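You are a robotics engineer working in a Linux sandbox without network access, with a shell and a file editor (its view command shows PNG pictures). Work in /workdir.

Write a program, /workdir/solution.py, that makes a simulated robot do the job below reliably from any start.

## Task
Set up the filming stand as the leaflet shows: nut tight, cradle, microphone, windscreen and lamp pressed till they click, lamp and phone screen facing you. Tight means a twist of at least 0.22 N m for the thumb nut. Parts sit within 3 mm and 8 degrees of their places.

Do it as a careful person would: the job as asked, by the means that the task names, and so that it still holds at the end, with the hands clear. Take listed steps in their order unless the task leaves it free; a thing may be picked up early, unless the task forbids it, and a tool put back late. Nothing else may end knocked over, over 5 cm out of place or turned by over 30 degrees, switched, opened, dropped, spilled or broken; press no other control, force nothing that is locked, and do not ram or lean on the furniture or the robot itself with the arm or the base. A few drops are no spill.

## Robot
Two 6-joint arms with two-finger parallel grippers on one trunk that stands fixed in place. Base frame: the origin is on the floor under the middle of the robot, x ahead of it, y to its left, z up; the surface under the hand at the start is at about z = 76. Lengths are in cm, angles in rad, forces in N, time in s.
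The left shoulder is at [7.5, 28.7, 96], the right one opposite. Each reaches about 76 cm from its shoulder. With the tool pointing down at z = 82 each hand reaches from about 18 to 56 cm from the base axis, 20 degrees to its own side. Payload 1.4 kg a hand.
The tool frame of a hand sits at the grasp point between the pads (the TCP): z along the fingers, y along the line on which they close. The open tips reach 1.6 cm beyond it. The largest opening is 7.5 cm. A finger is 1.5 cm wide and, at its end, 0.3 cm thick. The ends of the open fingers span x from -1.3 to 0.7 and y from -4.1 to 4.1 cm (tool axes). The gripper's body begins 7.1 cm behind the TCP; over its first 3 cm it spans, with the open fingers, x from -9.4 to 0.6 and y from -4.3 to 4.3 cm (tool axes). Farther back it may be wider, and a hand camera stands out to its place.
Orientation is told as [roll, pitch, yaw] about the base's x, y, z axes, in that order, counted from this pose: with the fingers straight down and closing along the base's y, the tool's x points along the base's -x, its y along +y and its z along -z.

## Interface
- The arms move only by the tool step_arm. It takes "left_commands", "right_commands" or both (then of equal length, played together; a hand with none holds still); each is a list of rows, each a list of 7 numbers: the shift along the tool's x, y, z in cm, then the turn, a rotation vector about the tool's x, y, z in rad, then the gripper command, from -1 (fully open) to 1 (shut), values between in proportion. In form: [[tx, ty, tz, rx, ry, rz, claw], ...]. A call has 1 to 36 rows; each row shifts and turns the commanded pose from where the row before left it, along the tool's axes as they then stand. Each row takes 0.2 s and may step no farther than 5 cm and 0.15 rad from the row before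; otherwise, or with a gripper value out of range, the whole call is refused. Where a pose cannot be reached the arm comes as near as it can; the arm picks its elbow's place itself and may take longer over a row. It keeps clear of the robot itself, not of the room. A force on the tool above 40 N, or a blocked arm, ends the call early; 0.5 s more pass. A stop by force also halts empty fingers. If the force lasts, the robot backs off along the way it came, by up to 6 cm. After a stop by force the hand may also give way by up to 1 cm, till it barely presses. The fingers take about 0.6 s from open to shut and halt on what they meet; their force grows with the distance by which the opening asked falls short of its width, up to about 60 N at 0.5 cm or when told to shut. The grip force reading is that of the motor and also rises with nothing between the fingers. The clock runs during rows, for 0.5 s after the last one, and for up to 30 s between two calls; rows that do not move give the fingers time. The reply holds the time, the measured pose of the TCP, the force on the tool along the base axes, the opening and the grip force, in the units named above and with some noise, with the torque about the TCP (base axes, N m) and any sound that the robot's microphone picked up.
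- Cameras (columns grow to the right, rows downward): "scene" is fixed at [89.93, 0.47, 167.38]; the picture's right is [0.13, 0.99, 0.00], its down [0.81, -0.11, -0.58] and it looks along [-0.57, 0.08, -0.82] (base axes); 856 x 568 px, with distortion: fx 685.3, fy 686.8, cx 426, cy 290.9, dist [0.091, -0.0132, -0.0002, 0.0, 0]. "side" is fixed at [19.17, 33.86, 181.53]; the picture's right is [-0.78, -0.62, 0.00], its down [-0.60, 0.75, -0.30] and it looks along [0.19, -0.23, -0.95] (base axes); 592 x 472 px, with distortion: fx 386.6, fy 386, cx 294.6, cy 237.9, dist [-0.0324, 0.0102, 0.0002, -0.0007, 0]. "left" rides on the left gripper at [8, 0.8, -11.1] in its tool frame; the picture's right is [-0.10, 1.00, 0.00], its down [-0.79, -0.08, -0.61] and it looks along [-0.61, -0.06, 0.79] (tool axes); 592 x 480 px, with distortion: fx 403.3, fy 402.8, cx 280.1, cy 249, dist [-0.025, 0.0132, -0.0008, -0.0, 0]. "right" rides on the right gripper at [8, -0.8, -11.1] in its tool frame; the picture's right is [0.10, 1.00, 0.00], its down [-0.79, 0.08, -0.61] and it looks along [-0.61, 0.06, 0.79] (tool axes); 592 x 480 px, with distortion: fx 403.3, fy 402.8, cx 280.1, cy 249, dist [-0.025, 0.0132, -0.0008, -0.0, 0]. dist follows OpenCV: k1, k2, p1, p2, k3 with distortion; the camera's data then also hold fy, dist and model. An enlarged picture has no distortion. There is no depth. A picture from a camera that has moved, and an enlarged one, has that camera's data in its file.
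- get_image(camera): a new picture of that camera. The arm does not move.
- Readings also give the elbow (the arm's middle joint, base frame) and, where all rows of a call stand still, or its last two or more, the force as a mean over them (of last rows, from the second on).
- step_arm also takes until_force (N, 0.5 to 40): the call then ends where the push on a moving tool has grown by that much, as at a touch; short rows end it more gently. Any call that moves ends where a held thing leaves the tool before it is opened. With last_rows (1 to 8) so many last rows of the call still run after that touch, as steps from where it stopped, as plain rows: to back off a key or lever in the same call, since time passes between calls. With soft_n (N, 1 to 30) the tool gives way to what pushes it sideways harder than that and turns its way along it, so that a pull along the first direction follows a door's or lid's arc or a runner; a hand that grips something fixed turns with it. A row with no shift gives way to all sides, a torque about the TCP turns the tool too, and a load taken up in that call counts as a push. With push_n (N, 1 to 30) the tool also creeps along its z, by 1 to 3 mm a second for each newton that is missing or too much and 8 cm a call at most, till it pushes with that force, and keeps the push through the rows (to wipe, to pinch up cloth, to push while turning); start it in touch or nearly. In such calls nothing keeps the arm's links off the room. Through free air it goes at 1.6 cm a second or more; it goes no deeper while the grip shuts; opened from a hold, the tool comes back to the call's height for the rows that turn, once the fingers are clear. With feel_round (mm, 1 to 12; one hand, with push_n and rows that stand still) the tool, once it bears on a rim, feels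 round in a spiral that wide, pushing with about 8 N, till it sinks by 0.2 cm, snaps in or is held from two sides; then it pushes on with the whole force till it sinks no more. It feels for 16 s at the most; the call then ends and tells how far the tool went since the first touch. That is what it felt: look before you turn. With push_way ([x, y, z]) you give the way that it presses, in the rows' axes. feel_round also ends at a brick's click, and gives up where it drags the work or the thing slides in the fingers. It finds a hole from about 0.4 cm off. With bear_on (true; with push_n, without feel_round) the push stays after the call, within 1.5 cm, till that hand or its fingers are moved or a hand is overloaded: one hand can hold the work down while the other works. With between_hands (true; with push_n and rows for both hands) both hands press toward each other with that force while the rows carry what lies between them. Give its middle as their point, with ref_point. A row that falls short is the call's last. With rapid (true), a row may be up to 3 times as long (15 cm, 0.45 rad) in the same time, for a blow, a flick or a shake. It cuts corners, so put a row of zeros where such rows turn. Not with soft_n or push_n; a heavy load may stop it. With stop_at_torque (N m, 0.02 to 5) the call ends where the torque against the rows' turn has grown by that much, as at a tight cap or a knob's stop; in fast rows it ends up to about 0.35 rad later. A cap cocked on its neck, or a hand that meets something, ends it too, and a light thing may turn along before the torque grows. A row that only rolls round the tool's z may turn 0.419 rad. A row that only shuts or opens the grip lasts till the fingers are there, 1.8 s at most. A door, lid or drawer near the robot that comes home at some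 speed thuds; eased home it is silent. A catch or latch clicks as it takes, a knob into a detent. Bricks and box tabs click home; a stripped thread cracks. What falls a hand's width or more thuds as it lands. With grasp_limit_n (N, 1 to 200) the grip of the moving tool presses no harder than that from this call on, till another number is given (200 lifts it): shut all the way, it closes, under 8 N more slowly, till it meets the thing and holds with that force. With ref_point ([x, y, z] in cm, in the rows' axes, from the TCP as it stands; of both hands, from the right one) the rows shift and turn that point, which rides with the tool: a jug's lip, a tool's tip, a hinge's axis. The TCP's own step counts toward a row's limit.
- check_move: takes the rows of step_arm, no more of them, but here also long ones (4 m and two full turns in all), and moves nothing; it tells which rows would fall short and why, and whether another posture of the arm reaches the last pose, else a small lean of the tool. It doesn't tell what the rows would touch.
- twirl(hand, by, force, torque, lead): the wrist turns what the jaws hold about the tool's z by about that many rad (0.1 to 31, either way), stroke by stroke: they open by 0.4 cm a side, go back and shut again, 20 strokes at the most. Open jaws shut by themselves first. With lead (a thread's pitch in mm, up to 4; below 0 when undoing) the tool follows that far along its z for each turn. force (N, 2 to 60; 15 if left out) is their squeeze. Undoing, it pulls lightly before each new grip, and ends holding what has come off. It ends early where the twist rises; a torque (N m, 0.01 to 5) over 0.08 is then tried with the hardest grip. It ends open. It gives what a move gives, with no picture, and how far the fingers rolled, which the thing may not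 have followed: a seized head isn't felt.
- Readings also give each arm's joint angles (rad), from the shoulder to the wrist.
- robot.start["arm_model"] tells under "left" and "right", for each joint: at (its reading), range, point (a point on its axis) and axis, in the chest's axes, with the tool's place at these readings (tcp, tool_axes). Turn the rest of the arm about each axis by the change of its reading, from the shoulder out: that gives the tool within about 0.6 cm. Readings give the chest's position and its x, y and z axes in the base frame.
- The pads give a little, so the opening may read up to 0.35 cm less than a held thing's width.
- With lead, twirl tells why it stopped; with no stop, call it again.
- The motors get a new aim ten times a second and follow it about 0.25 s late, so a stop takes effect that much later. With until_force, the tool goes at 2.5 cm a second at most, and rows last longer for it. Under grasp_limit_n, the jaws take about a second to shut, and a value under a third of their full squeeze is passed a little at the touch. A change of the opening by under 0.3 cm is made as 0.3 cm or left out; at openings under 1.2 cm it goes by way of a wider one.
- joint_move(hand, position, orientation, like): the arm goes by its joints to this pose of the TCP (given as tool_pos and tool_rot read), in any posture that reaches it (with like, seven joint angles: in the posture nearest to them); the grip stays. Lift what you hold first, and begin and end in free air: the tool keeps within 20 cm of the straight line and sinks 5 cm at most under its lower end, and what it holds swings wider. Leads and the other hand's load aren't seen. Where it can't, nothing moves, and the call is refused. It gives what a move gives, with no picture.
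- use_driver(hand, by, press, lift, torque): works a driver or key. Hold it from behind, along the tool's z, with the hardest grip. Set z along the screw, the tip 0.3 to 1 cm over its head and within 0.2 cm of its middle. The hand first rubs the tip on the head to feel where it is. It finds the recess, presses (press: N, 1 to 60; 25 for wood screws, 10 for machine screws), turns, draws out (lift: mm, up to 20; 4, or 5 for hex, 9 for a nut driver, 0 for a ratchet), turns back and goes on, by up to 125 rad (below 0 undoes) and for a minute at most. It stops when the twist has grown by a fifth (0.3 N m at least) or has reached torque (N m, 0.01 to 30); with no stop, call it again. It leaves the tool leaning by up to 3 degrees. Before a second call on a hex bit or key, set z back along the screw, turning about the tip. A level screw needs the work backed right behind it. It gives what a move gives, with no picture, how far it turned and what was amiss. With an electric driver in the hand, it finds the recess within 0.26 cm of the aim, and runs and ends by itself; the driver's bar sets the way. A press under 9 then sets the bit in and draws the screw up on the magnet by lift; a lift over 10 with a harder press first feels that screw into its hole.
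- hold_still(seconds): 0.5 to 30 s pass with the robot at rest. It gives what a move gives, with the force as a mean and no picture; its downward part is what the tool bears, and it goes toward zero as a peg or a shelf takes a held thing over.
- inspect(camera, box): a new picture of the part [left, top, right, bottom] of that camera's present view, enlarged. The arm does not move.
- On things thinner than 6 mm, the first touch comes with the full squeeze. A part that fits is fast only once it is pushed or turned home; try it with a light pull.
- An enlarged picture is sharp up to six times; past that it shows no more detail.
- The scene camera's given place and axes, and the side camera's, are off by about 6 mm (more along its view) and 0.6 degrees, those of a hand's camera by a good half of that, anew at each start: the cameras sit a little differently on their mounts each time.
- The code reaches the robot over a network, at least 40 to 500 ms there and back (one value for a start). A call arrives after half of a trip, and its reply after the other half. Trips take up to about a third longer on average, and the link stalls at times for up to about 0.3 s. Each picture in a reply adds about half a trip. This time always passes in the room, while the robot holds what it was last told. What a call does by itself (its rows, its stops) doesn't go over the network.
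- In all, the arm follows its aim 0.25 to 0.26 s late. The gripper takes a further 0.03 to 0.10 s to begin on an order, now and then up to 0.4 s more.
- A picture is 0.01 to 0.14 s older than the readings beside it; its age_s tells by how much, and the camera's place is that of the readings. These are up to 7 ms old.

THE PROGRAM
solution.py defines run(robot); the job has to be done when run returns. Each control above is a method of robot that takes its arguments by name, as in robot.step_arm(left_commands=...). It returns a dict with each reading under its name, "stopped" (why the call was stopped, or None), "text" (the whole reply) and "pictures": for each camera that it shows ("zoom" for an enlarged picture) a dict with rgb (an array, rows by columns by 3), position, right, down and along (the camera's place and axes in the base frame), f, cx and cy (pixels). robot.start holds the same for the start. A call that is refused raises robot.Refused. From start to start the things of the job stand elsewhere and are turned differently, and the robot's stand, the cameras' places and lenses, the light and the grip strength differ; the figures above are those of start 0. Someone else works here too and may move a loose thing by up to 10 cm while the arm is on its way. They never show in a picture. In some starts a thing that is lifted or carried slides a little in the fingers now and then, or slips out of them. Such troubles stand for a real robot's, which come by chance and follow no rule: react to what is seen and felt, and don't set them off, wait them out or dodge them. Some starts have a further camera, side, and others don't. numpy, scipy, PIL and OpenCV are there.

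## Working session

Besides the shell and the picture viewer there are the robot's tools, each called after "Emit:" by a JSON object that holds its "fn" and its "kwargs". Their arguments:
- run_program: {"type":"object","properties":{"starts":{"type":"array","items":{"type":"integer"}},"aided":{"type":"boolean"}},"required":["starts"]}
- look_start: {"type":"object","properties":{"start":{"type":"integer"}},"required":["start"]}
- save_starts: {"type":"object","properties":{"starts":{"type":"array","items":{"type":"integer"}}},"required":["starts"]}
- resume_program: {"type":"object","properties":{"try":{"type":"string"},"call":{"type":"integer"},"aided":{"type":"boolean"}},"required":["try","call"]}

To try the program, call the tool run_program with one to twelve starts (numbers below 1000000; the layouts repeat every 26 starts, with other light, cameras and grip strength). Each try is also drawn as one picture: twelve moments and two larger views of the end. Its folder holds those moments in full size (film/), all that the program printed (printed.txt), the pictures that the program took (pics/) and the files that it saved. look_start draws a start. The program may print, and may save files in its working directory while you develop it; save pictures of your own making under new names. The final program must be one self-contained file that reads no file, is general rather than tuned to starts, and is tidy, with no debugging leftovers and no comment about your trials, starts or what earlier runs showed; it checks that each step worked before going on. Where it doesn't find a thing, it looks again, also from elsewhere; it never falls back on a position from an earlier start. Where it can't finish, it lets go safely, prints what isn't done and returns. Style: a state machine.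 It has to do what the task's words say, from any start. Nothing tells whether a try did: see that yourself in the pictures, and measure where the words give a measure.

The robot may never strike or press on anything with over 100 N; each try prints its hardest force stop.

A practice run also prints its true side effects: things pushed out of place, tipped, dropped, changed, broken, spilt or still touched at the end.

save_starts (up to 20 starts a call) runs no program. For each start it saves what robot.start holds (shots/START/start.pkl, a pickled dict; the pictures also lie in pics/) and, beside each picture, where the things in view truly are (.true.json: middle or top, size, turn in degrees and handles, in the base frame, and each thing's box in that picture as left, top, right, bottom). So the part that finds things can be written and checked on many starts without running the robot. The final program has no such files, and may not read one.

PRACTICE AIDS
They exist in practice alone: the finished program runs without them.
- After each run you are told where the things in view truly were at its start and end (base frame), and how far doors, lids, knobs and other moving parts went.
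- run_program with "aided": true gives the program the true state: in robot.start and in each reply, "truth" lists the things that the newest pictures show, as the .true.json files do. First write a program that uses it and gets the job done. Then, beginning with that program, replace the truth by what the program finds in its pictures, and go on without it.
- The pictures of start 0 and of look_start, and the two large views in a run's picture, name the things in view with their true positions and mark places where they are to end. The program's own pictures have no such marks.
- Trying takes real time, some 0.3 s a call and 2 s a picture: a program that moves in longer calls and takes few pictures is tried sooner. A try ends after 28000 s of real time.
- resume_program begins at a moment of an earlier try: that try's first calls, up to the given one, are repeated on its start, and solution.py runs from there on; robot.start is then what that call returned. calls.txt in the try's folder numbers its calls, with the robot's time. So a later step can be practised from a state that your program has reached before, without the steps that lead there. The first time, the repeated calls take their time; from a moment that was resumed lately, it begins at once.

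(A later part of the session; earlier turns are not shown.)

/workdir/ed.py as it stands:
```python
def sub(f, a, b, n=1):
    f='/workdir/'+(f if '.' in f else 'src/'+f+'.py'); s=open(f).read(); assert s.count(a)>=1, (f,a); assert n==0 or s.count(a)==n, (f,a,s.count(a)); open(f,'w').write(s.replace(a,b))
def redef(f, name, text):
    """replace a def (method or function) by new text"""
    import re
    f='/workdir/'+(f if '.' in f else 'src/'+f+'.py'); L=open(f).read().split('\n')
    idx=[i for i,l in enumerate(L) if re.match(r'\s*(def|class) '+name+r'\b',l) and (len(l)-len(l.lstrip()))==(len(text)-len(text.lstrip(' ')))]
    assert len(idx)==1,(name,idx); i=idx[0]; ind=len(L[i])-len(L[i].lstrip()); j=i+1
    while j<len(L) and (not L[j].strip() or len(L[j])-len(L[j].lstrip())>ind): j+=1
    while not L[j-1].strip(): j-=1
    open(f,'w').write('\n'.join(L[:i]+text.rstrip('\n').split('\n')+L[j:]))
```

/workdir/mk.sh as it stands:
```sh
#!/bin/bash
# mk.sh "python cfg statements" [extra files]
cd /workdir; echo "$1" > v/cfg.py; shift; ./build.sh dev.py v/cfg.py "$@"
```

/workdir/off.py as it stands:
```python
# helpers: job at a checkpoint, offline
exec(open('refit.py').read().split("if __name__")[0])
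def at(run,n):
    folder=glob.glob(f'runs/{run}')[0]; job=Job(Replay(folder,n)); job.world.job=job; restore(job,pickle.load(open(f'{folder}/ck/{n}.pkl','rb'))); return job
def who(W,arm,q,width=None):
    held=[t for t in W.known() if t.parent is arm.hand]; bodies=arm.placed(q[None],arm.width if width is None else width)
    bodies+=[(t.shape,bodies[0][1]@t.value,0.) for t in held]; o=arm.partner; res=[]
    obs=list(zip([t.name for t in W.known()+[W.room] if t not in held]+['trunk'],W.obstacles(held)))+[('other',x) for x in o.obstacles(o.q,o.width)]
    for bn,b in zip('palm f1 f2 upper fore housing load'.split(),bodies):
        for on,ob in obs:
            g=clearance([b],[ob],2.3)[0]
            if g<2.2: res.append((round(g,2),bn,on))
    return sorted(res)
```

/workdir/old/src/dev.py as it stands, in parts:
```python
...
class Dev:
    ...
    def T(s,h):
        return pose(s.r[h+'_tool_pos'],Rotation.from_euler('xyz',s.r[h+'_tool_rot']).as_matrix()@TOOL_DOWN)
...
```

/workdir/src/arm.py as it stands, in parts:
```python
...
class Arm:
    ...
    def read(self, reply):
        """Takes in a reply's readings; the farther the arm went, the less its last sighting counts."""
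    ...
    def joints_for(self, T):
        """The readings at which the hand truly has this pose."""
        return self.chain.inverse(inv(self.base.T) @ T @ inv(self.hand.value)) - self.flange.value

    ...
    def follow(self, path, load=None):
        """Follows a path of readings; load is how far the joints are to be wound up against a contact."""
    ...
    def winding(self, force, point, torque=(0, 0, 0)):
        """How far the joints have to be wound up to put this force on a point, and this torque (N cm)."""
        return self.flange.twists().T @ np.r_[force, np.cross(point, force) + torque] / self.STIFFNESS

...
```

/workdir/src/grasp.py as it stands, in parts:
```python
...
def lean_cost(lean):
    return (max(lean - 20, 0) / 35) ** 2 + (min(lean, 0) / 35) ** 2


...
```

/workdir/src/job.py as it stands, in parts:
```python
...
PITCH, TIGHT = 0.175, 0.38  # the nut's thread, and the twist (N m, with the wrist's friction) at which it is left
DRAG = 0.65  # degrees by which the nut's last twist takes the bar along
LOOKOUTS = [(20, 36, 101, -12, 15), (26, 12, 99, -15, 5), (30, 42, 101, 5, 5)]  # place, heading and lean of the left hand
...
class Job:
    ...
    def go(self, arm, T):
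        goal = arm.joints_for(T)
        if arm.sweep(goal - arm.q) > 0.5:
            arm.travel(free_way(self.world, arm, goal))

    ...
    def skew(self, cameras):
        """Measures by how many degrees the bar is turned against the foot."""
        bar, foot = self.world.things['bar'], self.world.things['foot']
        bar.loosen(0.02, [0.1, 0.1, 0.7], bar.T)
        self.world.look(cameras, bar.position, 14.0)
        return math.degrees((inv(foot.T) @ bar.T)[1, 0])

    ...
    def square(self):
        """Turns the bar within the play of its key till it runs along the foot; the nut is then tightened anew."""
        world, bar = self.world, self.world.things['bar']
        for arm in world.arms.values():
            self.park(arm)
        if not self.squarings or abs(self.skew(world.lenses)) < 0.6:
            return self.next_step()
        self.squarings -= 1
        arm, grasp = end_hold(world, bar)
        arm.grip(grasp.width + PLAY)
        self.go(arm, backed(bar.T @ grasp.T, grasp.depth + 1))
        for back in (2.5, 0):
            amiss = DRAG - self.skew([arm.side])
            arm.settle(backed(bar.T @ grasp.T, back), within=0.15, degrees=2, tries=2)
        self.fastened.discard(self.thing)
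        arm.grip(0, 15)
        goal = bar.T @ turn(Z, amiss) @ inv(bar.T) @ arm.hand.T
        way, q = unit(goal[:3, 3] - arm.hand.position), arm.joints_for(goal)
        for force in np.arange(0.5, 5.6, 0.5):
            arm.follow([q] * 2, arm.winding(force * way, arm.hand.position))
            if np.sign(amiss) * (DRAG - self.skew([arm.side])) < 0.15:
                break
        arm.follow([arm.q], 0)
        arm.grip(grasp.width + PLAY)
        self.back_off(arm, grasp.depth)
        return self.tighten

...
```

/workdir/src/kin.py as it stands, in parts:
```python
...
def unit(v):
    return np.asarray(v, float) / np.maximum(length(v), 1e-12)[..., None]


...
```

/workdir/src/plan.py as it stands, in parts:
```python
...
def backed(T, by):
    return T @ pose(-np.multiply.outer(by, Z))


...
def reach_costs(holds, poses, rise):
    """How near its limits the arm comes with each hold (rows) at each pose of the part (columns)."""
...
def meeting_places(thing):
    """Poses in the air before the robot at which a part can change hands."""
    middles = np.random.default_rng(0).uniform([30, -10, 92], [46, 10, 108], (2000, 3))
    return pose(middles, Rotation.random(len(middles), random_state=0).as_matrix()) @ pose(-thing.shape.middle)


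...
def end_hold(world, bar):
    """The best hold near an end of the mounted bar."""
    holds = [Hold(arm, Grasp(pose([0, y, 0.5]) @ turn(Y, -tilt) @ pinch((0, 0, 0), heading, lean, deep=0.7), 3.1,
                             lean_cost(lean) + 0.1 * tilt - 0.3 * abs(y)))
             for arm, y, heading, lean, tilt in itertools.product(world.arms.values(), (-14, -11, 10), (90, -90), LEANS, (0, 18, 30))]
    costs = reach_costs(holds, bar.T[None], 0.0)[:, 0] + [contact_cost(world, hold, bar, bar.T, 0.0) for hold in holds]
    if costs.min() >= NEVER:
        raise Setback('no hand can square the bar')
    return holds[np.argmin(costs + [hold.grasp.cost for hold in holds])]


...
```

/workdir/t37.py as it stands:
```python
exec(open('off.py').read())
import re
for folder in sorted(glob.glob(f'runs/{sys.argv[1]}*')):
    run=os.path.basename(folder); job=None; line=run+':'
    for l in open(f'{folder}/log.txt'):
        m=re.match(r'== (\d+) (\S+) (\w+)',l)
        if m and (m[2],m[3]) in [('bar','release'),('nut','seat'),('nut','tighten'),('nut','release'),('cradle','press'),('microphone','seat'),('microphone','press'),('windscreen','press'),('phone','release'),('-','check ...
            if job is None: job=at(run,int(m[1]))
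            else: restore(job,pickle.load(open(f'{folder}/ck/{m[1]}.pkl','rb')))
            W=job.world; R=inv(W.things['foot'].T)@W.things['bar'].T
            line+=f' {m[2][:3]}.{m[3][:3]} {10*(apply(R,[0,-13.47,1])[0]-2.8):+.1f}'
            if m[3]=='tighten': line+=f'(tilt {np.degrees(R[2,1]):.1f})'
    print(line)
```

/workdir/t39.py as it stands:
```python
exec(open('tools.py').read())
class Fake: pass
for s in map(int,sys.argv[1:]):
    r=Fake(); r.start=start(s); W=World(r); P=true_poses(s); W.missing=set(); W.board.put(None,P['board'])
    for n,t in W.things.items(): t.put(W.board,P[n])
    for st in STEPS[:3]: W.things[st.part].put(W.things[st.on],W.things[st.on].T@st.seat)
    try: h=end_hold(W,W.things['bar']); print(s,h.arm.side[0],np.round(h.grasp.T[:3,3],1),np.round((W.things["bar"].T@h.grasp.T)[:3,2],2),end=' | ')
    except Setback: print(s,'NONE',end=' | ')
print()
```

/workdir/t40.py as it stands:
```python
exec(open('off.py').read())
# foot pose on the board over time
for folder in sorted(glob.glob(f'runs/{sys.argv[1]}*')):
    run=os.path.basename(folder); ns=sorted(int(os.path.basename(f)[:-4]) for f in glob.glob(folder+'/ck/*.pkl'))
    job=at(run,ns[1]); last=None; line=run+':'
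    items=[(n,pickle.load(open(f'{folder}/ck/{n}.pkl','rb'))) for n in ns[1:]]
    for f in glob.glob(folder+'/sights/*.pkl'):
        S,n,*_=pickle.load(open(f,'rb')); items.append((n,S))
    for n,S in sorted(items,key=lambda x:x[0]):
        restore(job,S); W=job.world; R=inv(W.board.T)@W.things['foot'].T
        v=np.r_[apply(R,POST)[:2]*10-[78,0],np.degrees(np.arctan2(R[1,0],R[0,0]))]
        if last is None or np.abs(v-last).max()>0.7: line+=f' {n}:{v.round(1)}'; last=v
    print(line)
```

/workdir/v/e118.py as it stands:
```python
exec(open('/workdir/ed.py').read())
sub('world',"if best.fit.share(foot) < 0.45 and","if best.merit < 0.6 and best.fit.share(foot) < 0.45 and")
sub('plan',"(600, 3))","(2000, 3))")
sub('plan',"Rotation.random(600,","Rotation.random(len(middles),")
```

```bash
cd /workdir && cat > v/e119.py <<'EOF'
exec(open('/workdir/ed.py').read())
sub('plan',"(2000, 3))","(600, 3))")
sub('plan',"costs = reach_costs(holds, bar.T[None], 0.0)[:, 0] +","costs = 3 * reach_costs(holds, bar.T[None], 0.0)[:, 0] +")
sub('plan',"lean_cost(lean) + 0.1 * tilt - 0.3 * abs(y)))","lean_cost(lean) + 0.06 * tilt - 0.3 * abs(y), 4.5))")
sub('job',"self.go(arm, backed(bar.T @ grasp.T, grasp.depth + 1))","self.go(arm, backed(bar.T @ grasp.T, grasp.depth))")
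sub('job',"DRAG = 0.65","DRAG = 0.55")
sub('job','''        way, q = unit(goal[:3, 3] - arm.hand.position), arm.joints_for(goal)
        for force in np.arange(0.5, 5.6, 0.5):
            arm.follow([q] * 2, arm.winding(force * way, arm.hand.position))
            if np.sign(amiss) * (DRAG - self.skew([arm.side])) < 0.15:
                break
''','''        way, q, force, left = unit(goal[:3, 3] - arm.hand.position), arm.joints_for(goal), 0.5, abs(amiss)
        while left > 0.15 and force < 10:
            arm.follow([q] * 2, arm.winding(force * way, arm.hand.position))
            left = np.sign(amiss) * (DRAG - self.skew([arm.side]))
            force += np.clip(left, 0.5, 1.5)
''')
EOF
python3 v/e119.py && ./mk.sh pass && sed -i 's/,end=. | .)$/,h.arm.chain.margin(h.arm.joints_for(backed(W.things["bar"].T@h.grasp.T,np.array([0,4.5])))).round(2),end=" | ")/' t39.py && sed -i "s/print(s,'NONE'.*/print(s,'NONE')/" t39.py && python3 t39.py 0 1 3 4 5 6 7 8 10 11 15 18 19 | tr '|' '\n'
```

```text
0 r [ -0.  -14.5   1.3] [ 0.    0.41 -0.91] [0.47 0.42] 
 1 r [ -0.  -14.5   1.3] [ 0.    0.41 -0.91] [0.57 0.45] 
 3 r [ -0.  -14.5   1.3] [ 0.    0.41 -0.91] [0.59 0.44] 
 4 r [ -0.3 -14.5   1.3] [ 0.28  0.41 -0.87] [0.61 0.64] 
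 5 l [ -0.  -13.5   1.3] [ 0.   -0.41 -0.91] [0.63 0.58] 
 6 r [ -0.  -14.5   1.3] [ 0.    0.41 -0.91] [0.56 0.41] 
 7 r [ -0.3 -14.5   1.3] [ 0.28  0.41 -0.87] [0.7  0.72] 
 8 l [ -0.  -13.5   1.3] [ 0.   -0.41 -0.91] [0.39 0.36] 
 10 r [ -0.3 -14.5   1.3] [ 0.28  0.41 -0.87] [0.54 0.56] 
 11 r [ -0.3 -14.5   1.3] [ 0.28  0.41 -0.87] [0.47 0.5 ] 
 15 r [ -0.3 -14.5   1.3] [ 0.28  0.41 -0.87] [0.75 0.74] 
 18 r [ -0.  -14.5   1.3] [ 0.    0.41 -0.91] [0.73 0.58] 
 19 r [ -0.3 -14.3   1.4] [ 0.3   0.21 -0.93] [0.74 0.73] 
 
```

```bash
cd /workdir && awk '/== [0-9]+ bar plan/{exit} {print}' runs/055_start122/log.txt | grep -v -E "settle|closer" | cut -c1-170 | sed -e 's/ clock .*//' | head -90
```

```text
== 0 remote survey
  find win 0.68 [32.5 26.8 78.9] up[-0.  0.  1.] nut 0.74 [ 31.3 -13.3  77.6] up[-0. -0.  1.] rem 0.70 [ 46.9 -40.   77.4] up[ 0. -0.  1.] cra 0.70 [ 25.5 -24.9  77.7] up
== 9 remote plan
  route R3.3[0.  0.7 2.4] [ 46.8 -40.6  79.2] h84 l15 > [ 33.4 -29.8  79.2] h-121 l15 _ R3.3[ 0.  -0.1  2.3] [ 33.  -30.4  79.2] h60 l24 > [38.6 -0.5 80.6] h90 l24 cost 6
== 9 remote pick
  13 see remote 0.90 v26 [right:0.61 scene:0.54] togrip [  8.8   7.1 -67.6]mm [ 0.5 -0.1 -4.2]
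  16 see remote 0.85 v40 [right:0.57] togrip [ -0.1   3.7 -19.6]mm [-0.4  0.6  0.1]
  19 see remote 0.81 v55 [right:0.57] togrip [-1.  -1.4  0.2]mm [ 0.7 -0.4  0.8]
  21 grip right 0.0 20 -> 3.24 16.3
  24 see remote 0.74 v76 [right:0.51 side:0.65] inhand 
== 24 remote plan
  route R3.3[0.  0.6 2.2] [ 45.9 -40.3  81.4] h83 l15 > [38.5  0.2 80.6] h-93 l14 cost 6.0
== 24 remote seat
  28 see remote 0.68 v87 [right:0.69 left:0.72] inhand [ 0.4  3.5 -3. ]mm [11.3 -2.8 -0.6] toseat [14.3 12.7 20.4]mm [14.3 -5.2 -0.8] sd [0.34 0.38 0.38]
    32 push rows 6 F [ 2.1  2.1 -1.1] M [ 0.08 -0.12 -0.01] w 3.24 off [11.6 12.5 14.7]
  !! SETBACK something is in its way
== 32 remote recover
  33 grip right 0.0 20 -> 3.24 16.0
  36 see remote 0.64 v102 [right:0.70 left:0.68 scene:0.57] inhand [-0.3 -1.6  2.6]mm [-11.    3.3   0.5] toseat [ 7.   7.6 14.3]mm [ 3.3  0.7 -0.8] sd [0.26 0.25 0.34]
== 36 remote plan
  route R3.3[-0.   0.5  2.2] [39.1  0.9 82. ] h-94 l11 > [ 33.  -29.7  79.1] h-120 l15 _ R3.3[ 0.  -0.1  2.3] [ 32.6 -30.2  79.2] h60 l24 > [38.4 -0.4 80.7] h90 l24 cost 
== 36 remote set_down
  39 see remote 0.72 v116 [right:0.66] inhand [ 0.  -0.1  0. ]mm [-0.8 -0.1 -0.1]
    42 push rows 3 F [-0.4  0.5  1.9] M [ 0.03  0.   -0.03] w 3.24 off [ -52.8 -300.6  -13.7]
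  45 see remote 0.90 v127 [right:0.69] togrip [ 15.4   4.6 -65.3]mm [-1.9  0.3 -0.4]
== 45 remote plan
  route R3.3[ 0.  -0.1  2.3] [ 32.6 -30.2  79.2] h59 l24 > [38.4 -0.4 80.8] h90 l24 cost 1.6
== 45 remote pick
  49 see remote 0.87 v156 [right:0.69 scene:0.73] togrip [ -7.3   4.1 -60. ]mm [1.  0.3 0.9]
  51 see remote 0.83 v156 [right:0.68] togrip [  1.3  -0.5 -18.7]mm [0.1 0.  0.4]
  53 see remote 0.82 v156 [right:0.67] togrip [ 2.2 -0.6 -1.4]mm [-0.   0.3  0.1]
  55 grip right 0.0 20 -> 3.22 15.7
  58 see remote 0.70 v156 [right:0.68 scene:0.72] inhand 
== 58 remote plan
  route R3.3[-0.  -0.1  2.3] [ 32.3 -30.2  82.1] h63 l23 > [38.3 -0.3 80.8] h89 l24 cost 1.6
== 58 remote seat
   >> 59 stopped in row 23 (right hand): the held thing left the tool; the commanded pose is now the measured one
  !! SETBACK stopped in row 23 (right hand): the held thing left the tool; the commanded pose is now the measured one
== 61 remote recover
  62 grip right 0.0 20 -> 0.0 5.6
== 62 remote plan
== 62 remote search
  find rem 0.67 [40.7 -3.4 80.2] up[-1.   0.3 -0. ]
== 74 remote plan
  route R4.8[-2.3  0.2 -1.1] [39.1 -2.8 82.5] h-21 l45 > [ 34.7 -11.6  94.3] h89 l59 ^ L3.3[0.  1.4 2.2] [33.8 -7.6 93.3] h-60 l67 > [38.4  1.1 80.7] h-91 l44 cost 25.8
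== 74 remote pick
  78 see remote 0.62 v13 [right:0.74 left:0.70] togrip [ 15.7   2.4 -52.4]mm [ 0.4 -0.7 -0.2]
  81 see remote 0.81 v16 [right:0.76] togrip [ -0.3  -1.7 -18.5]mm [ 0.4  0.3 -0.3]
  83 see remote 0.81 v17 [right:0.73] togrip [-1.3  0.6 -0.5]mm [0.  0.1 0.1]
  85 grip right 0.0 20 -> 0.0 0.1
  !! SETBACK the fingers missed it
== 85 remote recover
== 87 remote plan
  route R4.8[-2.1 -0.2 -1.1] [38.9 -3.1 82.2] h-14 l47 > [ 45.7  -5.6 104.8] h95 l67 ^ L3.3[0.  1.  2.3] [ 44.1  -1.7 103.9] h-53 l77 > [38.3  0.7 80.9] h-91 l24 cost 26.
== 87 remote pick
  91 see remote 0.57 v28 [right:0.69 left:0.65] togrip [ 18.4   2.3 -60.7]mm [ 5.8 -5.  -7.4]
== 92 remote plan
  route cost 1000.3
  route R5.0[-2.2 -0.4  2.3] [42.1 -5.3 82.2] h114 l51 > [26.8 16.1 79.5] h129 l45 _ L3.3[0.  0.8 2.4] [24.7 17.5 79.5] h30 l12 > [38.3  0.4 80.9] h-92 l12 cost 17.4
== 92 remote pick
  97 see remote 0.77 v46 [right:0.70 left:0.67] togrip [ 16.2  12.  -48.3]mm [ 1.3  1.7 -0.7]
  100 see remote 0.77 v63 [right:0.67 left:0.67] togrip [ -2.3  -1.5 -18.7]mm [0.  0.5 0.6]
  104 see remote 0.78 v77 [right:0.68 left:0.66] togrip [-0.1 -0.1  0.7]mm [-0.2  0.1  0.3]
  105 grip right 0.0 20 -> 0.0 0.1
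  !! SETBACK the fingers missed it
== 105 remote recover
== 107 remote plan
  route R5.0[-2.2 -0.4  2.3] [42.  -5.3 82.2] h111 l49 > [25.9 23.7 79.5] h99 l45 _ L3.3[0.  0.6 2.3] [25.  25.9 79.5] h158 l0 > [38.3  0.2 80.8] h141 l0 cost 16.8
== 107 remote pick
  111 see remote 0.81 v92 [right:0.71 left:0.69] togrip [ 12.6   5.1 -59.2]mm [-0.5 -0.2  0.3]
  114 see remote 0.79 v110 [right:0.67 left:0.69] togrip [  0.1   0.6 -21.5]mm [-0.4 -0.2 -0.3]
  117 see remote 0.78 v126 [right:0.68 left:0.67] togrip [-0.9 -0.3 -0.1]mm [-0.1  0.   0.1]
  118 grip right 0.0 20 -> 0.0 6.0
  !! SETBACK the fingers missed it
== 118 remote recover
== 120 remote plan
  route cost 1000.3
  route R4.6[-1.9 -0.6  2.3] [41.7 -5.2 81.9] h105 l53 > [ 40.  -24.5  79.3] h-72 l45 _ R3.3[ 0.  -0.1  2.3] [ 40.4 -26.4  79.4] h-1 l24 > [38.3 -0.5 80.9] h90 l24 cost 1
== 120 remote pick
  124 see remote 0.23 v114 [right:0.64 left:0.64] togrip [ 10.9  13.  -56.8]mm [1.  0.  0.2]
  128 see remote 0.15 v97 [right:0.64 left:0.63 scene:0.59 side:0.59] togrip [ 10.9  13.  -56.9]mm [1.  0.  0.2]
  !! SETBACK it does not show where it was
== 128 remote recover
== 130 remote plan
== 130 remote search
  find rem 0.90 [40.  -2.3 79.5] up[-0.2  0.1  1. ]
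== 143 remote plan
  route R3.3[ 0.  -0.5  2.2] [40.3 -2.9 81. ] h98 l51 > [38.3 -0.8 80.7] h89 l44 cost 2.7
== 143 remote pick
  148 see remote 0.80 v16 [right:0.68 left:0.70] togrip [-12.3   4.2 -61.5]mm [-0.7 -0.2  0.7]
```

```bash
cd /workdir && awk '/== [0-9]+ cradle plan/{p=1} /== [0-9]+ microphone plan/{exit} p' runs/055_start123/log.txt | grep -v -E "settle|closer" | cut -c1-200 | sed -e 's/ clock .*//' -e 's/ sd .*//' | awk '/cradle seat/{n++} n>=1' | tail -n 62
```

```text
    549 push rows 3 F [ 2.9 -2.1 14. ] M [0.37 0.   0.  ] w 1.54 off [ 1.5  1.1 -0.4]
    550 push rows 3 F [ 1.1 -0.4 17.3] M [ 0.13 -0.09  0.05] w 1.54 off [ 1.3  5.1 -6. ]
    551 push rows 3 F [-2.5 -0.7 17.8] M [ 0.32 -0.07 -0.07] w 1.54 off [ 2.   3.5 -6.5]
    552 push rows 3 F [-0.3  0.7 20.9] M [ 0.24 -0.12 -0.06] w 1.54 off [ 1.4  6.7 -7.5]
    553 push rows 3 F [-1.7 -0.5 23.7] M [ 0.29 -0.09 -0.05] w 1.54 off [ 2.9  5.1 -9.5]
    554 push rows 6 F [ 0.  -0.3  3.4] M [-0.21  0.01 -0.03] w 1.54 off [ 0.2  3.9 -1.7]
  556 see cradle 0.72 v197 [right:0.63 left:0.75] inhand [-0.2 -1.9  4. ]mm [-6.5  0.3 -0.2] toseat [-0.1  1.2  2.5]mm [-5.8  0.1 -0.7]
  !! SETBACK it did not click
== 556 cradle recover
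  557 grip right 0.0 45 -> 1.54 38.4
  560 see cradle 0.75 v197 [right:0.62 scene:0.68 left:0.73] inhand [ 0.2 -0.1  0.1]mm [-0.1 -0.4  0.1] toseat [0.2 1.1 2.7]mm [-5.8 -0.2 -0.7]
== 560 cradle plan
  route R1.6[0.  2.4 2.5] [ 54.6 -20.7  85.9] h92 l14 > [ 40.2  -5.6 101.8] h61 l48 ^ L3.2[-1.2 -3.9  1.6] [35.1 -2.  99.8] h-66 l61 > [41.1 28.8 78.6] h-60 l24 cost 10.6
== 560 cradle hand_over
    563 push rows 20 F [-0.3  0.3 -1. ] M [-0.22 -0.03  0.07] w 1.54 off [ -68.3  116.2 -128.9]
  570 see cradle 0.85 v197 [left:0.59 right:0.66] inhand [-0.3 -0.  -0.1]mm [-0.1  0.6  0. ]
  573 see cradle 0.66 v197 [left:0.59] inhand [ 0.1 -0.   0.1]mm [-0.1  0.   0.1]
  576 see cradle 0.72 v197 [left:0.57] inhand [ 0.1 -0.   0. ]mm [-0.  -0.1  0.1]
  578 grip left 0.0 45 -> 3.14 39.9
  582 see cradle 0.83 v197 [left:0.55 right:0.64] inhand [-16.1  49.6  -5.6]mm [-25.5  87.6 -24.7]
== 582 cradle plan
  route L3.2[-1.2 -3.8  1.6] [ 35.3  -2.4 101.1] h-64 l62 > [41.2 28.7 78.6] h-61 l24 cost 0.9
== 582 cradle set_down
  585 see cradle 0.67 v197 [left:0.63] inhand [0.9 0.2 0.5]mm [ 0.7 -0.2 -1.5]
    587 push rows 3 F [-0.8  1.4  1.6] M [-0.05 -0.02  0.02] w 3.1 off [   0.2 -256.3 -193. ]
  590 see cradle 0.65 v197 [left:0.63] togrip [ -3.3  -3.4 -64.9]mm [ 0.4 -1.  -0.8]
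== 590 cradle plan
  route L3.2[-1.1 -4.   1.6] [41.  28.9 78.5] h-60 l34 > [ 27.7  -0.6 104.4] h-30 l50 ^ R1.6[-0.   2.1  2.4] [ 34.   -1.2 104.3] h61 l64 > [ 54.6 -15.8  85.8] h92 l30 cost 11.6
== 590 cradle pick
  594 see cradle 0.65 v197 [left:0.65 scene:0.55] togrip [-11.2  -0.3 -65.7]mm [ 0.  -0.2  0. ]
  596 see cradle 0.65 v197 [left:0.64] togrip [ -0.    1.1 -24.3]mm [-0.1 -0.2  0.1]
  599 see cradle 0.61 v197 [left:0.65] togrip [0.5 0.4 0.9]mm [-0.   0.3 -0. ]
  600 grip left 0.0 45 -> 3.14 39.2
  603 see cradle 0.61 v197 [left:0.64 scene:0.57] inhand 
== 603 cradle plan
  route L3.2[-1.  -4.   1.6] [41.2 28.9 80.9] h-60 l34 > [ 27.7  -0.7 104.3] h-30 l50 ^ R1.6[-0.   2.1  2.4] [ 34.   -1.2 104.3] h61 l64 > [ 54.6 -15.8  85.8] h92 l30 cost 11.0
== 603 cradle hand_over
  608 see cradle 0.64 v197 [right:0.72 scene:0.00] inhand [ 1.  -1.4 -0.8]mm [ 0.1 -0.1 -0.4]
  610 see cradle 0.72 v197 [right:0.67] inhand [-0.2  0.1 -0.3]mm [-0.3  0.3  0.2]
  613 see cradle 0.80 v197 [right:0.64] inhand [-0.2  0.  -0.3]mm [-0.2  0.4  0.1]
  614 grip right 0.0 45 -> 1.54 40.4
  618 see cradle 0.79 v197 [right:0.65 left:0.68] inhand [ 13.6 -57.5  16.8]mm [  3.6 -89.8   4.1]
== 618 cradle plan
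  route R1.6[-0.   2.   2.3] [ 34.   -1.1 104.4] h61 l63 > [ 54.6 -15.9  85.7] h91 l29 cost 2.8
== 618 cradle seat
  622 see cradle 0.82 v197 [right:0.66 scene:0.66] inhand [-0.1 -0.2  0. ]mm [-0.2  0.1  0.1] toseat [ 5.4  0.9 41.6]mm [-0.4 -0.   1.1]
  628 see cradle 0.76 v197 [right:0.65 scene:0.72 side:0.70] inhand [-0.   0.2 -0.1]mm [ 0. -0. -0.] toseat [-0.2 -0.7  9. ]mm [ 0.1 -0.2 -0.2]
    631 push rows 3 F [ 1.6 -1.5  2.9] M [-0.06  0.03 -0.06] w 1.54 off [-0.7  2.3  6.9]
    632 push rows 20 F [1.9 0.4 1.4] M [ 0.    0.01 -0.01] w 1.54 off [-0.5 -0.5  6.7]
    633 push rows 20 F [0.  0.8 2.7] M [-0.08  0.02 -0.01] w 1.54 off [-1.  -0.5  5.9]
    634 push rows 2 F [-0.5 -1.6  0.7] M [-0.02 -0.01  0.01] w 1.54 off [-1.   2.   6.7]
  637 see cradle 0.77 v197 [right:0.64 scene:0.73 side:0.72] inhand [0.  0.1 0. ]mm [ 0.  -0.  -0.1] toseat [-0.3 -0.3  6.8]mm [ 0.   0.2 -0.2]
== 637 cradle press
    638 push rows 3 F [-0.8  0.3  8. ] M [-0.17 -0.01  0.01] w 1.54 off [-1.  -0.2  4.3]
    639 push rows 3 F [-1.9 -0.8 10.3] M [-0.22  0.   -0.02] w 1.54 off [-0.9 -1.5  2.5]
    640 push rows 3 F [-2.  -0.7 13.3] M [-0.29  0.03  0.  ] w 1.54 off [-1.6  0.5  1.2]
    641 push rows 3 F [-3.2 -0.2 14. ] M [-0.33  0.02 -0.07] w 1.54 off [-0.9 -2.1  0.5]
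   >> 642 heard: snap
    642 push rows 3 F [-2.2 -1.8 16.5] M [-0.11  0.03  0.01] w 1.54 off [-1.9  1.  -3.7]
    643 push rows 6 F [1. 0. 2.] M [-0.05  0.   -0.05] w 1.54 off [ 0.2 -0.6 -0. ]
== 643 cradle release
  647 see cradle 0.84 v197 [right:0.69 scene:0.77] toseat [-0.3 -0.2  1.1]mm [-1.1  0.1 -0.6]
```

Emit:
{"fn": "run_program", "kwargs": {"starts": [141,142,143,144,145,146,147,148,149,150]}}

```text
start 141: the program ran to its end; ended at 1299 s after 667 calls; force stops 0; side effects: none; picture: runs/056_start141/film.png
truly, at the start (base frame, cm): shutter remote middle [41.2, -30.4, 77.5], turned 116.0 degrees; cross bar middle [40.0, 4.0, 78.4], turned -90.0 degrees; pink phone middle [59.5, -27.0, 84.2], turned 0.0 degrees; thumb nut middle [42.9, -13.7, 77.6], turned -57.0 degrees; phone cradle middle [35.1, -16.1, 77.7], turned 103.0 degrees; microphone middle [50.5, 28.9, 77.9], turned -86.0 degrees; foam windscreen middle [37.7, 33.6, 78.9], turned 109.0 degrees; small ring lamp middle [59.0, 35.0, 87.6], turned -90.0 degrees; filming stand work board middle [52.0, 5.0, 78.0], turned -90.0 degrees; filming stand foot middle [57.0, 5.0, 82.6], turned -90.0 degrees
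truly, at the end (base frame, cm): shutter remote middle [54.2, 5.0, 78.9], turned -90.0 degrees; cross bar middle [59.9, 3.0, 83.4], turned -89.0 degrees; pink phone middle [59.6, -8.6, 91.9], turned -90.0 degrees; thumb nut middle [59.8, 5.0, 84.6], turned -36.0 degrees; phone cradle middle [60.1, -8.5, 85.1], turned 90.0 degrees; microphone middle [59.6, 15.5, 86.6], turned 166.0 degrees; foam windscreen middle [59.6, 15.5, 90.0], turned 55.0 degrees; small ring lamp middle [59.8, 5.0, 95.7], turned -90.0 degrees
The stand is set up.

start 142: the program ran to its end; ended at 1048 s after 558 calls; force stops 0; side effects: none; picture: runs/056_start142/film.png
truly, at the start (base frame, cm): shutter remote middle [53.4, -31.9, 77.5], turned -12.0 degrees; cross bar middle [30.0, 4.0, 78.4], turned -90.0 degrees; pink phone middle [49.5, -27.0, 84.2], turned 0.0 degrees; thumb nut middle [43.3, -20.1, 77.6], turned -139.0 degrees; phone cradle middle [28.3, -22.3, 77.7], turned 110.0 degrees; microphone middle [33.4, 27.5, 77.9], turned 167.0 degrees; foam windscreen middle [39.0, 28.5, 78.9], turned 164.0 degrees; small ring lamp middle [49.0, 35.0, 87.6], turned -90.0 degrees; filming stand work board middle [42.0, 5.0, 78.0], turned -90.0 degrees; filming stand foot middle [47.0, 5.0, 82.6], turned -90.0 degrees
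truly, at the end (base frame, cm): shutter remote middle [44.2, 5.0, 78.9], turned -90.0 degrees; cross bar middle [49.8, 3.0, 83.4], turned -89.0 degrees; pink phone middle [50.0, -8.5, 91.8], turned -90.0 degrees; thumb nut middle [49.8, 5.0, 84.6], turned -70.0 degrees; phone cradle middle [50.0, -8.5, 85.0], turned 90.0 degrees; microphone middle [49.6, 15.5, 86.6], turned -164.0 degrees; foam windscreen middle [49.6, 15.5, 90.0], turned 89.0 degrees; small ring lamp middle [49.8, 5.0, 95.7], turned -90.0 degrees
truly, parts that move: laptop lid turns from 0 (shut) to 125 (open) degrees: 110.1 at the start, 110.1 to 110.1 on the way, 110.1 at the end
The stand is set up.

start 143: the program ran to its end; ended at 1197 s after 607 calls; force stops 0; side effects: none; picture: runs/056_start143/film.png
truly, at the start (base frame, cm): shutter remote middle [38.5, -24.1, 77.5], turned 124.0 degrees; cross bar middle [30.0, 9.0, 78.4], turned -90.0 degrees; pink phone middle [49.5, -22.0, 84.2], turned 0.0 degrees; thumb nut middle [45.5, -4.9, 77.6], turned 159.0 degrees; phone cradle middle [54.7, -3.8, 77.7], turned -9.0 degrees; microphone middle [43.3, 25.2, 77.9], turned -129.0 degrees; foam windscreen middle [27.9, 39.1, 78.9], turned 116.0 degrees; small ring lamp middle [49.0, 40.0, 87.6], turned -90.0 degrees; filming stand work board middle [42.0, 10.0, 78.0], turned -90.0 degrees; filming stand foot middle [47.0, 10.0, 82.6], turned -90.0 degrees; leaflet middle [72.0, 10.0, 89.3], turned -90.0 degrees
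truly, at the end (base frame, cm): shutter remote middle [44.2, 10.0, 78.9], turned -90.0 degrees; cross bar middle [49.8, 8.0, 83.4], turned -90.0 degrees; pink phone middle [49.6, -3.6, 91.9], turned -92.0 degrees; thumb nut middle [49.8, 10.0, 84.6], turned -175.0 degrees; phone cradle middle [49.8, -3.5, 85.1], turned 88.0 degrees; microphone middle [49.8, 20.5, 86.6], turned -165.0 degrees; foam windscreen middle [49.8, 20.5, 90.0], turned 114.0 degrees; small ring lamp middle [49.8, 10.0, 95.7], turned -89.0 degrees; dragon t-shirt middle [40.4, -65.4, 80.1], its own corners (two of the hem, then the upper outer ends) [[26.9, -61.0, 76.2], [40.5, -63.6, 76.1], [31.9, -73.0, 76.3], [33.5, -57.6, 76.1]], the middle of its top edge [54.4, -66.3, 76.9], 13% lying open; filming stand work board middle [42.0, 10.0, 78.0], turned -90.0 degrees; filming stand foot middle [47.0, 10.0, 82.6], turned -90.0 degrees
cradle: it does not show where it was
The stand is set up.

start 144: the program ran to its end; ended at 1209 s after 670 calls; force stops 0; side effects: none; picture: runs/056_start144/film.png
truly, at the start (base frame, cm): shutter remote middle [50.2, -34.9, 77.5], turned -74.0 degrees; cross bar middle [40.0, -1.0, 78.4], turned -90.0 degrees; pink phone middle [59.5, -32.0, 84.2], turned 0.0 degrees; thumb nut middle [51.0, -17.7, 77.6], turned 56.0 degrees; phone cradle middle [40.2, -22.7, 77.7], turned 24.0 degrees; microphone middle [51.0, 15.4, 78.0], turned -42.0 degrees; foam windscreen middle [46.7, 24.6, 78.9], turned -100.0 degrees; small ring lamp middle [59.0, 30.0, 87.6], turned -90.0 degrees; filming stand work board middle [52.0, 0.0, 78.0], turned -90.0 degrees; filming stand foot middle [57.0, 0.0, 82.6], turned -90.0 degrees
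truly, at the end (base frame, cm): shutter remote middle [54.2, 0.0, 78.9], turned -90.0 degrees; cross bar middle [59.8, -2.0, 83.4], turned -90.0 degrees; pink phone middle [59.7, -13.5, 91.9], turned -91.0 degrees; thumb nut middle [59.8, 0.0, 84.6], turned 44.0 degrees; phone cradle middle [59.7, -13.5, 85.1], turned 88.0 degrees; microphone middle [59.8, 10.5, 86.6], turned 165.0 degrees; foam windscreen middle [59.8, 10.5, 90.0], turned -88.0 degrees; small ring lamp middle [59.8, 0.0, 95.7], turned -90.0 degrees
phone: the fingers missed it
The stand is set up.

start 145: the program ran to its end; ended at 1524 s after 728 calls; force stops 0; side effects: none; picture: runs/056_start145/film.png
truly, at the start (base frame, cm): shutter remote middle [54.5, -38.6, 77.5], turned -71.0 degrees; cross bar middle [35.0, -1.0, 78.4], turned -90.0 degrees; pink phone middle [54.5, -32.0, 84.2], turned 0.0 degrees; thumb nut middle [53.0, -21.9, 77.6], turned 39.0 degrees; phone cradle middle [33.2, -27.6, 77.7], turned -158.0 degrees; microphone middle [46.8, 21.9, 77.9], turned -20.0 degrees; foam windscreen middle [35.2, 24.7, 78.9], turned 177.0 degrees; small ring lamp middle [54.0, 30.0, 87.6], turned -90.0 degrees; filming stand work board middle [47.0, 0.0, 78.0], turned -90.0 degrees; filming stand foot middle [52.0, 0.0, 82.6], turned -90.0 degrees
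truly, at the end (base frame, cm): shutter remote middle [49.3, 0.0, 78.9], turned -90.0 degrees; cross bar middle [54.8, -2.1, 83.4], turned -90.0 degrees; pink phone middle [54.9, -13.5, 91.8], turned -90.0 degrees; thumb nut middle [54.8, 0.0, 84.6], turned 82.0 degrees; phone cradle middle [54.9, -13.6, 85.0], turned 90.0 degrees; microphone middle [54.7, 10.4, 86.6], turned -152.0 degrees; foam windscreen middle [54.7, 10.4, 90.0], turned -141.0 degrees; small ring lamp middle [54.8, 0.0, 95.7], turned -89.0 degrees
cradle: it does not show where it was
The stand is set up.

start 146: the program ran to its end; ended at 1142 s after 591 calls; force stops 0; side effects: none; picture: runs/056_start146/film.png
truly, at the start (base frame, cm): shutter remote middle [56.2, -28.5, 77.5], turned -128.0 degrees; cross bar middle [35.0, 9.0, 78.4], turned -90.0 degrees; pink phone middle [54.5, -22.0, 84.2], turned 0.0 degrees; thumb nut middle [61.8, -7.4, 77.6], turned -28.0 degrees; phone cradle middle [29.1, -1.3, 77.3], turned 92.0 degrees; microphone middle [48.5, 27.7, 77.9], turned 103.0 degrees; foam windscreen middle [38.0, 36.4, 78.9], turned -91.0 degrees; small ring lamp middle [54.0, 40.0, 87.6], turned -90.0 degrees; filming stand work board middle [47.0, 10.0, 78.0], turned -90.0 degrees; filming stand foot middle [52.0, 10.0, 82.6], turned -90.0 degrees
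truly, at the end (base frame, cm): shutter remote middle [49.2, 10.0, 78.9], turned -90.0 degrees; cross bar middle [54.8, 8.0, 83.4], turned -91.0 degrees; pink phone middle [54.7, -3.5, 91.9], turned -92.0 degrees; thumb nut middle [54.8, 10.0, 84.6], turned -9.0 degrees; phone cradle middle [54.7, -3.5, 85.1], turned 89.0 degrees; microphone middle [54.9, 20.5, 86.6], turned -122.0 degrees; foam windscreen middle [54.9, 20.5, 90.0], turned -177.0 degrees; small ring lamp middle [54.8, 10.0, 95.7], turned -90.0 degrees; dragon t-shirt middle [45.4, -65.4, 80.1], its own corners (two of the hem, then the upper outer ends) [[31.9, -61.0, 76.2], [45.5, -63.6, 76.1], [36.9, -73.0, 76.3], [38.5, -57.6, 76.1]], the middle of its top edge [59.4, -66.3, 76.9], 13% lying open; filming stand work board middle [47.0, 10.0, 78.0], turned -90.0 degrees
The stand is set up.

start 147: the program ran to its end; ended at 1327 s after 726 calls; force stops 0; side effects: none; picture: runs/056_start147/film.png
truly, at the start (base frame, cm): shutter remote middle [43.0, -27.3, 77.5], turned -1.0 degrees; cross bar middle [35.0, 9.0, 78.4], turned -90.0 degrees; pink phone middle [54.5, -22.0, 84.2], turned 0.0 degrees; thumb nut middle [55.4, -3.6, 77.6], turned -69.0 degrees; phone cradle middle [36.5, -11.3, 77.7], turned -163.0 degrees; microphone middle [49.8, 25.3, 77.9], turned -19.0 degrees; foam windscreen middle [44.5, 37.8, 78.9], turned 47.0 degrees; small ring lamp middle [54.0, 40.0, 87.6], turned -90.0 degrees; filming stand work board middle [47.0, 10.0, 78.0], turned -90.0 degrees; filming stand foot middle [52.0, 10.0, 82.6], turned -90.0 degrees
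truly, at the end (base frame, cm): shutter remote middle [49.6, 9.8, 78.9], turned -88.0 degrees; cross bar middle [55.2, 8.0, 83.4], turned -88.0 degrees; pink phone middle [55.4, -3.5, 91.9], turned -90.0 degrees; thumb nut middle [55.1, 10.0, 84.6], turned -59.0 degrees; phone cradle middle [55.5, -3.5, 85.1], turned 91.0 degrees; microphone middle [54.7, 20.5, 86.6], turned 170.0 degrees; foam windscreen middle [54.7, 20.5, 90.0], turned 106.0 degrees; small ring lamp middle [55.1, 10.0, 95.7], turned -87.0 degrees; dragon t-shirt middle [45.4, -65.4, 80.1], its own corners (two of the hem, then the upper outer ends) [[31.9, -61.0, 76.2], [45.5, -63.6, 76.1], [36.9, -73.0, 76.3], [38.5, -57.6, 76.1]], the middle of its top edge [59.4, -66.3, 76.9], 13% lying open
nut: stopped in row 1 (left hand): the held thing left the tool; the commanded pose is now the measured one
nut: stopped in row 22 (left hand): the held thing left the tool; the commanded pose is now the measured one
The stand is set up.

start 148: the program ran to its end; ended at 949 s after 502 calls; force stops 0; side effects: none; picture: runs/056_start148/film.png
truly, at the start (base frame, cm): shutter remote middle [47.9, -39.3, 77.5], turned 81.0 degrees; cross bar middle [25.0, -1.0, 78.4], turned -90.0 degrees; pink phone middle [44.5, -32.0, 84.2], turned 0.0 degrees; thumb nut middle [32.2, -13.0, 77.6], turned 107.0 degrees; phone cradle middle [26.5, -24.6, 77.7], turned 176.0 degrees; microphone middle [39.4, 23.1, 77.9], turned -73.0 degrees; foam windscreen middle [32.9, 27.1, 78.9], turned -124.0 degrees; small ring lamp middle [44.0, 30.0, 87.6], turned -90.0 degrees; filming stand work board middle [37.0, 0.0, 78.0], turned -90.0 degrees; filming stand foot middle [42.0, 0.0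, 82.6], turned -90.0 degrees; leaflet middle [67.0, 0.0, 89.3], turned -90.0 degrees
truly, at the end (base frame, cm): shutter remote middle [39.2, 0.0, 78.9], turned -89.0 degrees; cross bar middle [44.8, -2.0, 83.4], turned -90.0 degrees; pink phone middle [44.6, -13.4, 91.9], turned -90.0 degrees; thumb nut middle [44.8, 0.0, 84.6], turned 40.0 degrees; phone cradle middle [44.8, -13.5, 85.1], turned 90.0 degrees; microphone middle [44.7, 10.5, 86.6], turned 148.0 degrees; foam windscreen middle [44.7, 10.5, 90.0], turned -163.0 degrees; small ring lamp middle [44.8, 0.0, 95.7], turned -90.0 degrees
truly, parts that move: laptop lid turns from 0 (shut) to 125 (open) degrees: 110.1 at the start, 110.1 to 110.1 on the way, 110.1 at the end
The stand is set up.

start 149: the program ran to its end; ended at 1417 s after 767 calls; force stops 0; side effects: none; picture: runs/056_start149/film.png
truly, at the start (base frame, cm): shutter remote middle [45.9, -38.0, 77.5], turned -96.0 degrees; cross bar middle [35.0, -6.0, 78.4], turned -90.0 degrees; pink phone middle [54.5, -37.0, 84.2], turned 0.0 degrees; thumb nut middle [30.5, -30.4, 77.6], turned 128.0 degrees; phone cradle middle [50.3, -23.4, 77.7], turned -71.0 degrees; microphone middle [47.4, 15.8, 78.1], turned 31.0 degrees; foam windscreen middle [35.5, 27.0, 78.9], turned -173.0 degrees; small ring lamp middle [54.0, 25.0, 87.6], turned -90.0 degrees; filming stand work board middle [47.0, -5.0, 78.0], turned -90.0 degrees; filming stand foot middle [52.0, -5.0, 82.6], turned -90.0 degrees
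truly, at the end (base frame, cm): shutter remote middle [49.4, -5.2, 78.9], turned -88.0 degrees; cross bar middle [55.2, -7.0, 83.4], turned -87.0 degrees; pink phone middle [55.8, -18.5, 91.9], turned -88.0 degrees; thumb nut middle [55.1, -5.0, 84.6], turned -146.0 degrees; phone cradle middle [55.7, -18.5, 85.1], turned -88.0 degrees; microphone middle [54.5, 5.5, 86.5], turned -178.0 degrees; foam windscreen middle [54.5, 5.5, 90.0], turned 128.0 degrees; small ring lamp middle [55.1, -5.0, 95.7], turned -89.0 degrees
bar: stopped in row 8 (right hand): the held thing left the tool; the commanded pose is now the measured one
phone: it did not stay in its place
The stand is set up.

start 150: the program ran to its end; ended at 1215 s after 620 calls; force stops 0; side effects: none; picture: runs/056_start150/film.png
truly, at the start (base frame, cm): shutter remote middle [31.5, -28.9, 77.5], turned -79.0 degrees; cross bar middle [30.0, -1.0, 78.4], turned -90.0 degrees; pink phone middle [49.5, -32.0, 84.2], turned 0.0 degrees; thumb nut middle [52.9, -25.6, 77.6], turned -54.0 degrees; phone cradle middle [45.0, -20.1, 77.7], turned -153.0 degrees; microphone middle [43.9, 22.8, 77.9], turned -20.0 degrees; foam windscreen middle [33.7, 24.0, 78.9], turned -73.0 degrees; small ring lamp middle [49.0, 30.0, 87.6], turned -90.0 degrees; filming stand work board middle [42.0, 0.0, 78.0], turned -90.0 degrees; filming stand foot middle [47.0, 0.0, 82.6], turned -90.0 degrees
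truly, at the end (base frame, cm): shutter remote middle [44.3, 0.0, 78.9], turned -90.0 degrees; cross bar middle [49.8, -2.0, 83.4], turned -90.0 degrees; pink phone middle [49.8, -13.5, 91.9], turned -91.0 degrees; thumb nut middle [49.8, 0.0, 84.6], turned -18.0 degrees; phone cradle middle [49.9, -13.5, 85.1], turned 89.0 degrees; microphone middle [49.7, 10.5, 86.5], turned -139.0 degrees; foam windscreen middle [49.7, 10.5, 90.0], turned -139.0 degrees; small ring lamp middle [49.8, 0.0, 95.7], turned -90.0 degrees
bar: stopped in row 6 (right hand): the held thing left the tool; the commanded pose is now the measured one
windscreen: it does not show where it was
The stand is set up.
```

```bash
cd /workdir; python3 t40.py 056; for r in runs/056*; do echo -n "${r#runs/056_start}: "; grep -E "skew|nut tighten" $r/log.txt | awk '/tighten/{printf "T "; next} {printf "%s%s ", (NF>4?"*":""), $3}'; echo; done; python3 t37.py 056 | sed -e 's/bar.rel.*nut.rel//'
```

```text
056_start141: 6:[ 0.3 -0.1  0.1] 132:[0.5 1.1 0.2] 358:[ 0.5  0.3 -0. ]
056_start142: 6:[0.1 0.1 0. ] 108:[0.4 0.8 0.1] 415:[ 0.2  0.1 -0. ]
056_start143: 6:[ 0.3 -0.   0. ] 187:[0.5 0.8 0. ] 475:[ 0.3 -0.   0.2]
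056_start144: 6:[ 0.2 -0.1 -0. ]
056_start145: 6:[ 0.1 -0.  -0.2] 115:[0.4 1.  0.1] 282:[-0.   0.2  0. ]
056_start146: 9:[ 0.3 -0.   0. ] 545:[-0.5  0.3 -0. ]
056_start147: 10:[ 0.1 -0.  -0. ] 414:[ 2.8 -0.   1.9]
056_start148: 6:[ 0.   0.1 -0.1] 33:[0.2 0.9 0.1] 76:[0.4 0.1 0.1]
056_start149: 9:[ 0.2 -0.3  0.1] 354:[ 2.7 -0.1  2.3] 669:[2.5 0.1 1.5] 733:[2.8 1.  1.8] 739:[2.7 0.2 1.9]
056_start150: 6:[0.2 0.2 0. ] 372:[0.  1.9 2.1] 380:[0.4 0.5 0.2]
141: T *-4.03 -4.14 -4.08 -1.48 -1.25 -1.08 -0.81 -0.52 +0.04 +0.44 T *-1.06 -1.05 -1.11 -0.62 -0.41 -0.23 +0.08 +0.35 +0.65 T 
142: T *-4.11 -4.04 -4.08 -4.02 -3.81 -3.59 -3.44 -3.10 -2.84 -2.67 T *+0.29 
143: T *-1.84 -1.84 -1.85 -0.64 -0.23 -0.00 +0.38 +0.52 T *+0.02 
144: T *-4.06 -4.08 -4.06 -3.66 -2.12 -0.61 -0.42 -0.13 +0.07 +0.26 +0.47 T *-0.26 
145: T *-4.09 -4.10 -4.14 -1.57 -0.62 -0.41 -0.25 -0.01 +0.18 +0.35 +0.57 T *-0.83 -0.83 -0.85 -0.70 -0.47 -0.14 +0.10 +0.53 T 
146: T *-2.67 -2.71 -2.77 -0.91 -0.20 -0.02 +0.10 +0.23 +0.30 +0.46 T *-0.15 
147: T T T *-3.96 -3.98 -4.02 -2.67 -2.45 -2.31 -2.11 -1.84 -1.45 +0.36 T *-1.96 -2.01 -2.05 -1.10 -0.36 -0.14 +0.11 +0.41 T 
148: T *-3.09 -3.08 -3.14 -1.13 -0.68 +0.29 +0.64 T *+0.10 
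149: T *-3.83 -3.82 -3.86 -2.02 -1.83 -1.70 -1.43 -1.26 -0.38 -0.65 T *-0.82 -0.80 -0.85 -0.58 -0.44 -0.15 +0.11 +0.63 T 
150: T *-3.83 -3.83 -3.83 -2.23 -0.91 -0.73 -0.51 -0.26 -0.00 +0.36 +0.66 T *+0.05 
056_start141:  +0.0 cra.pre +1.1 mic.sea +0.8 mic.pre +1.1 win.pre +2.7 pho.rel +2.6 -.che +2.8
056_start142:  -0.0 cra.pre +1.1 mic.sea +1.0 mic.pre +2.0 win.pre +1.9 pho.rel +1.8 -.che +1.9
056_start143:  +0.0 cra.pre +0.6 mic.sea -0.1 mic.pre -0.1 win.pre +0.0 pho.rel +0.2 -.che +0.0
056_start144:  -0.0 cra.pre -0.9 mic.sea -0.9 mic.pre -0.8 win.pre -0.3 pho.rel -0.5 -.che -0.4
056_start145:  -0.0 cra.pre +1.2 mic.sea +1.1 mic.pre +1.4 win.pre +0.9 pho.rel +1.6 -.che +1.2
056_start146:  -0.0 cra.pre -0.2 mic.sea -0.9 mic.pre -1.1 win.pre -1.1 pho.rel -0.7 -.che -1.2
056_start147:  +0.0 cra.pre +0.2 mic.sea -0.3 mic.pre -0.2 win.pre -0.0 pho.rel +0.2 -.che -0.2
056_start148:  +0.0 cra.pre +0.6 mic.sea +0.2 mic.pre +0.1 win.pre +0.3 pho.rel +0.9 -.che +0.9
056_start149:  +0.0 cra.pre +1.2 mic.sea +1.3 mic.pre +1.7 win.pre +1.9 pho.rel +2.5 pho.rel +1.5 -.che +1.3
056_start150:  +0.0 cra.pre +0.6 mic.sea +0.8 mic.pre +0.7 win.pre +0.6 pho.rel +1.4 -.che +0.2
```

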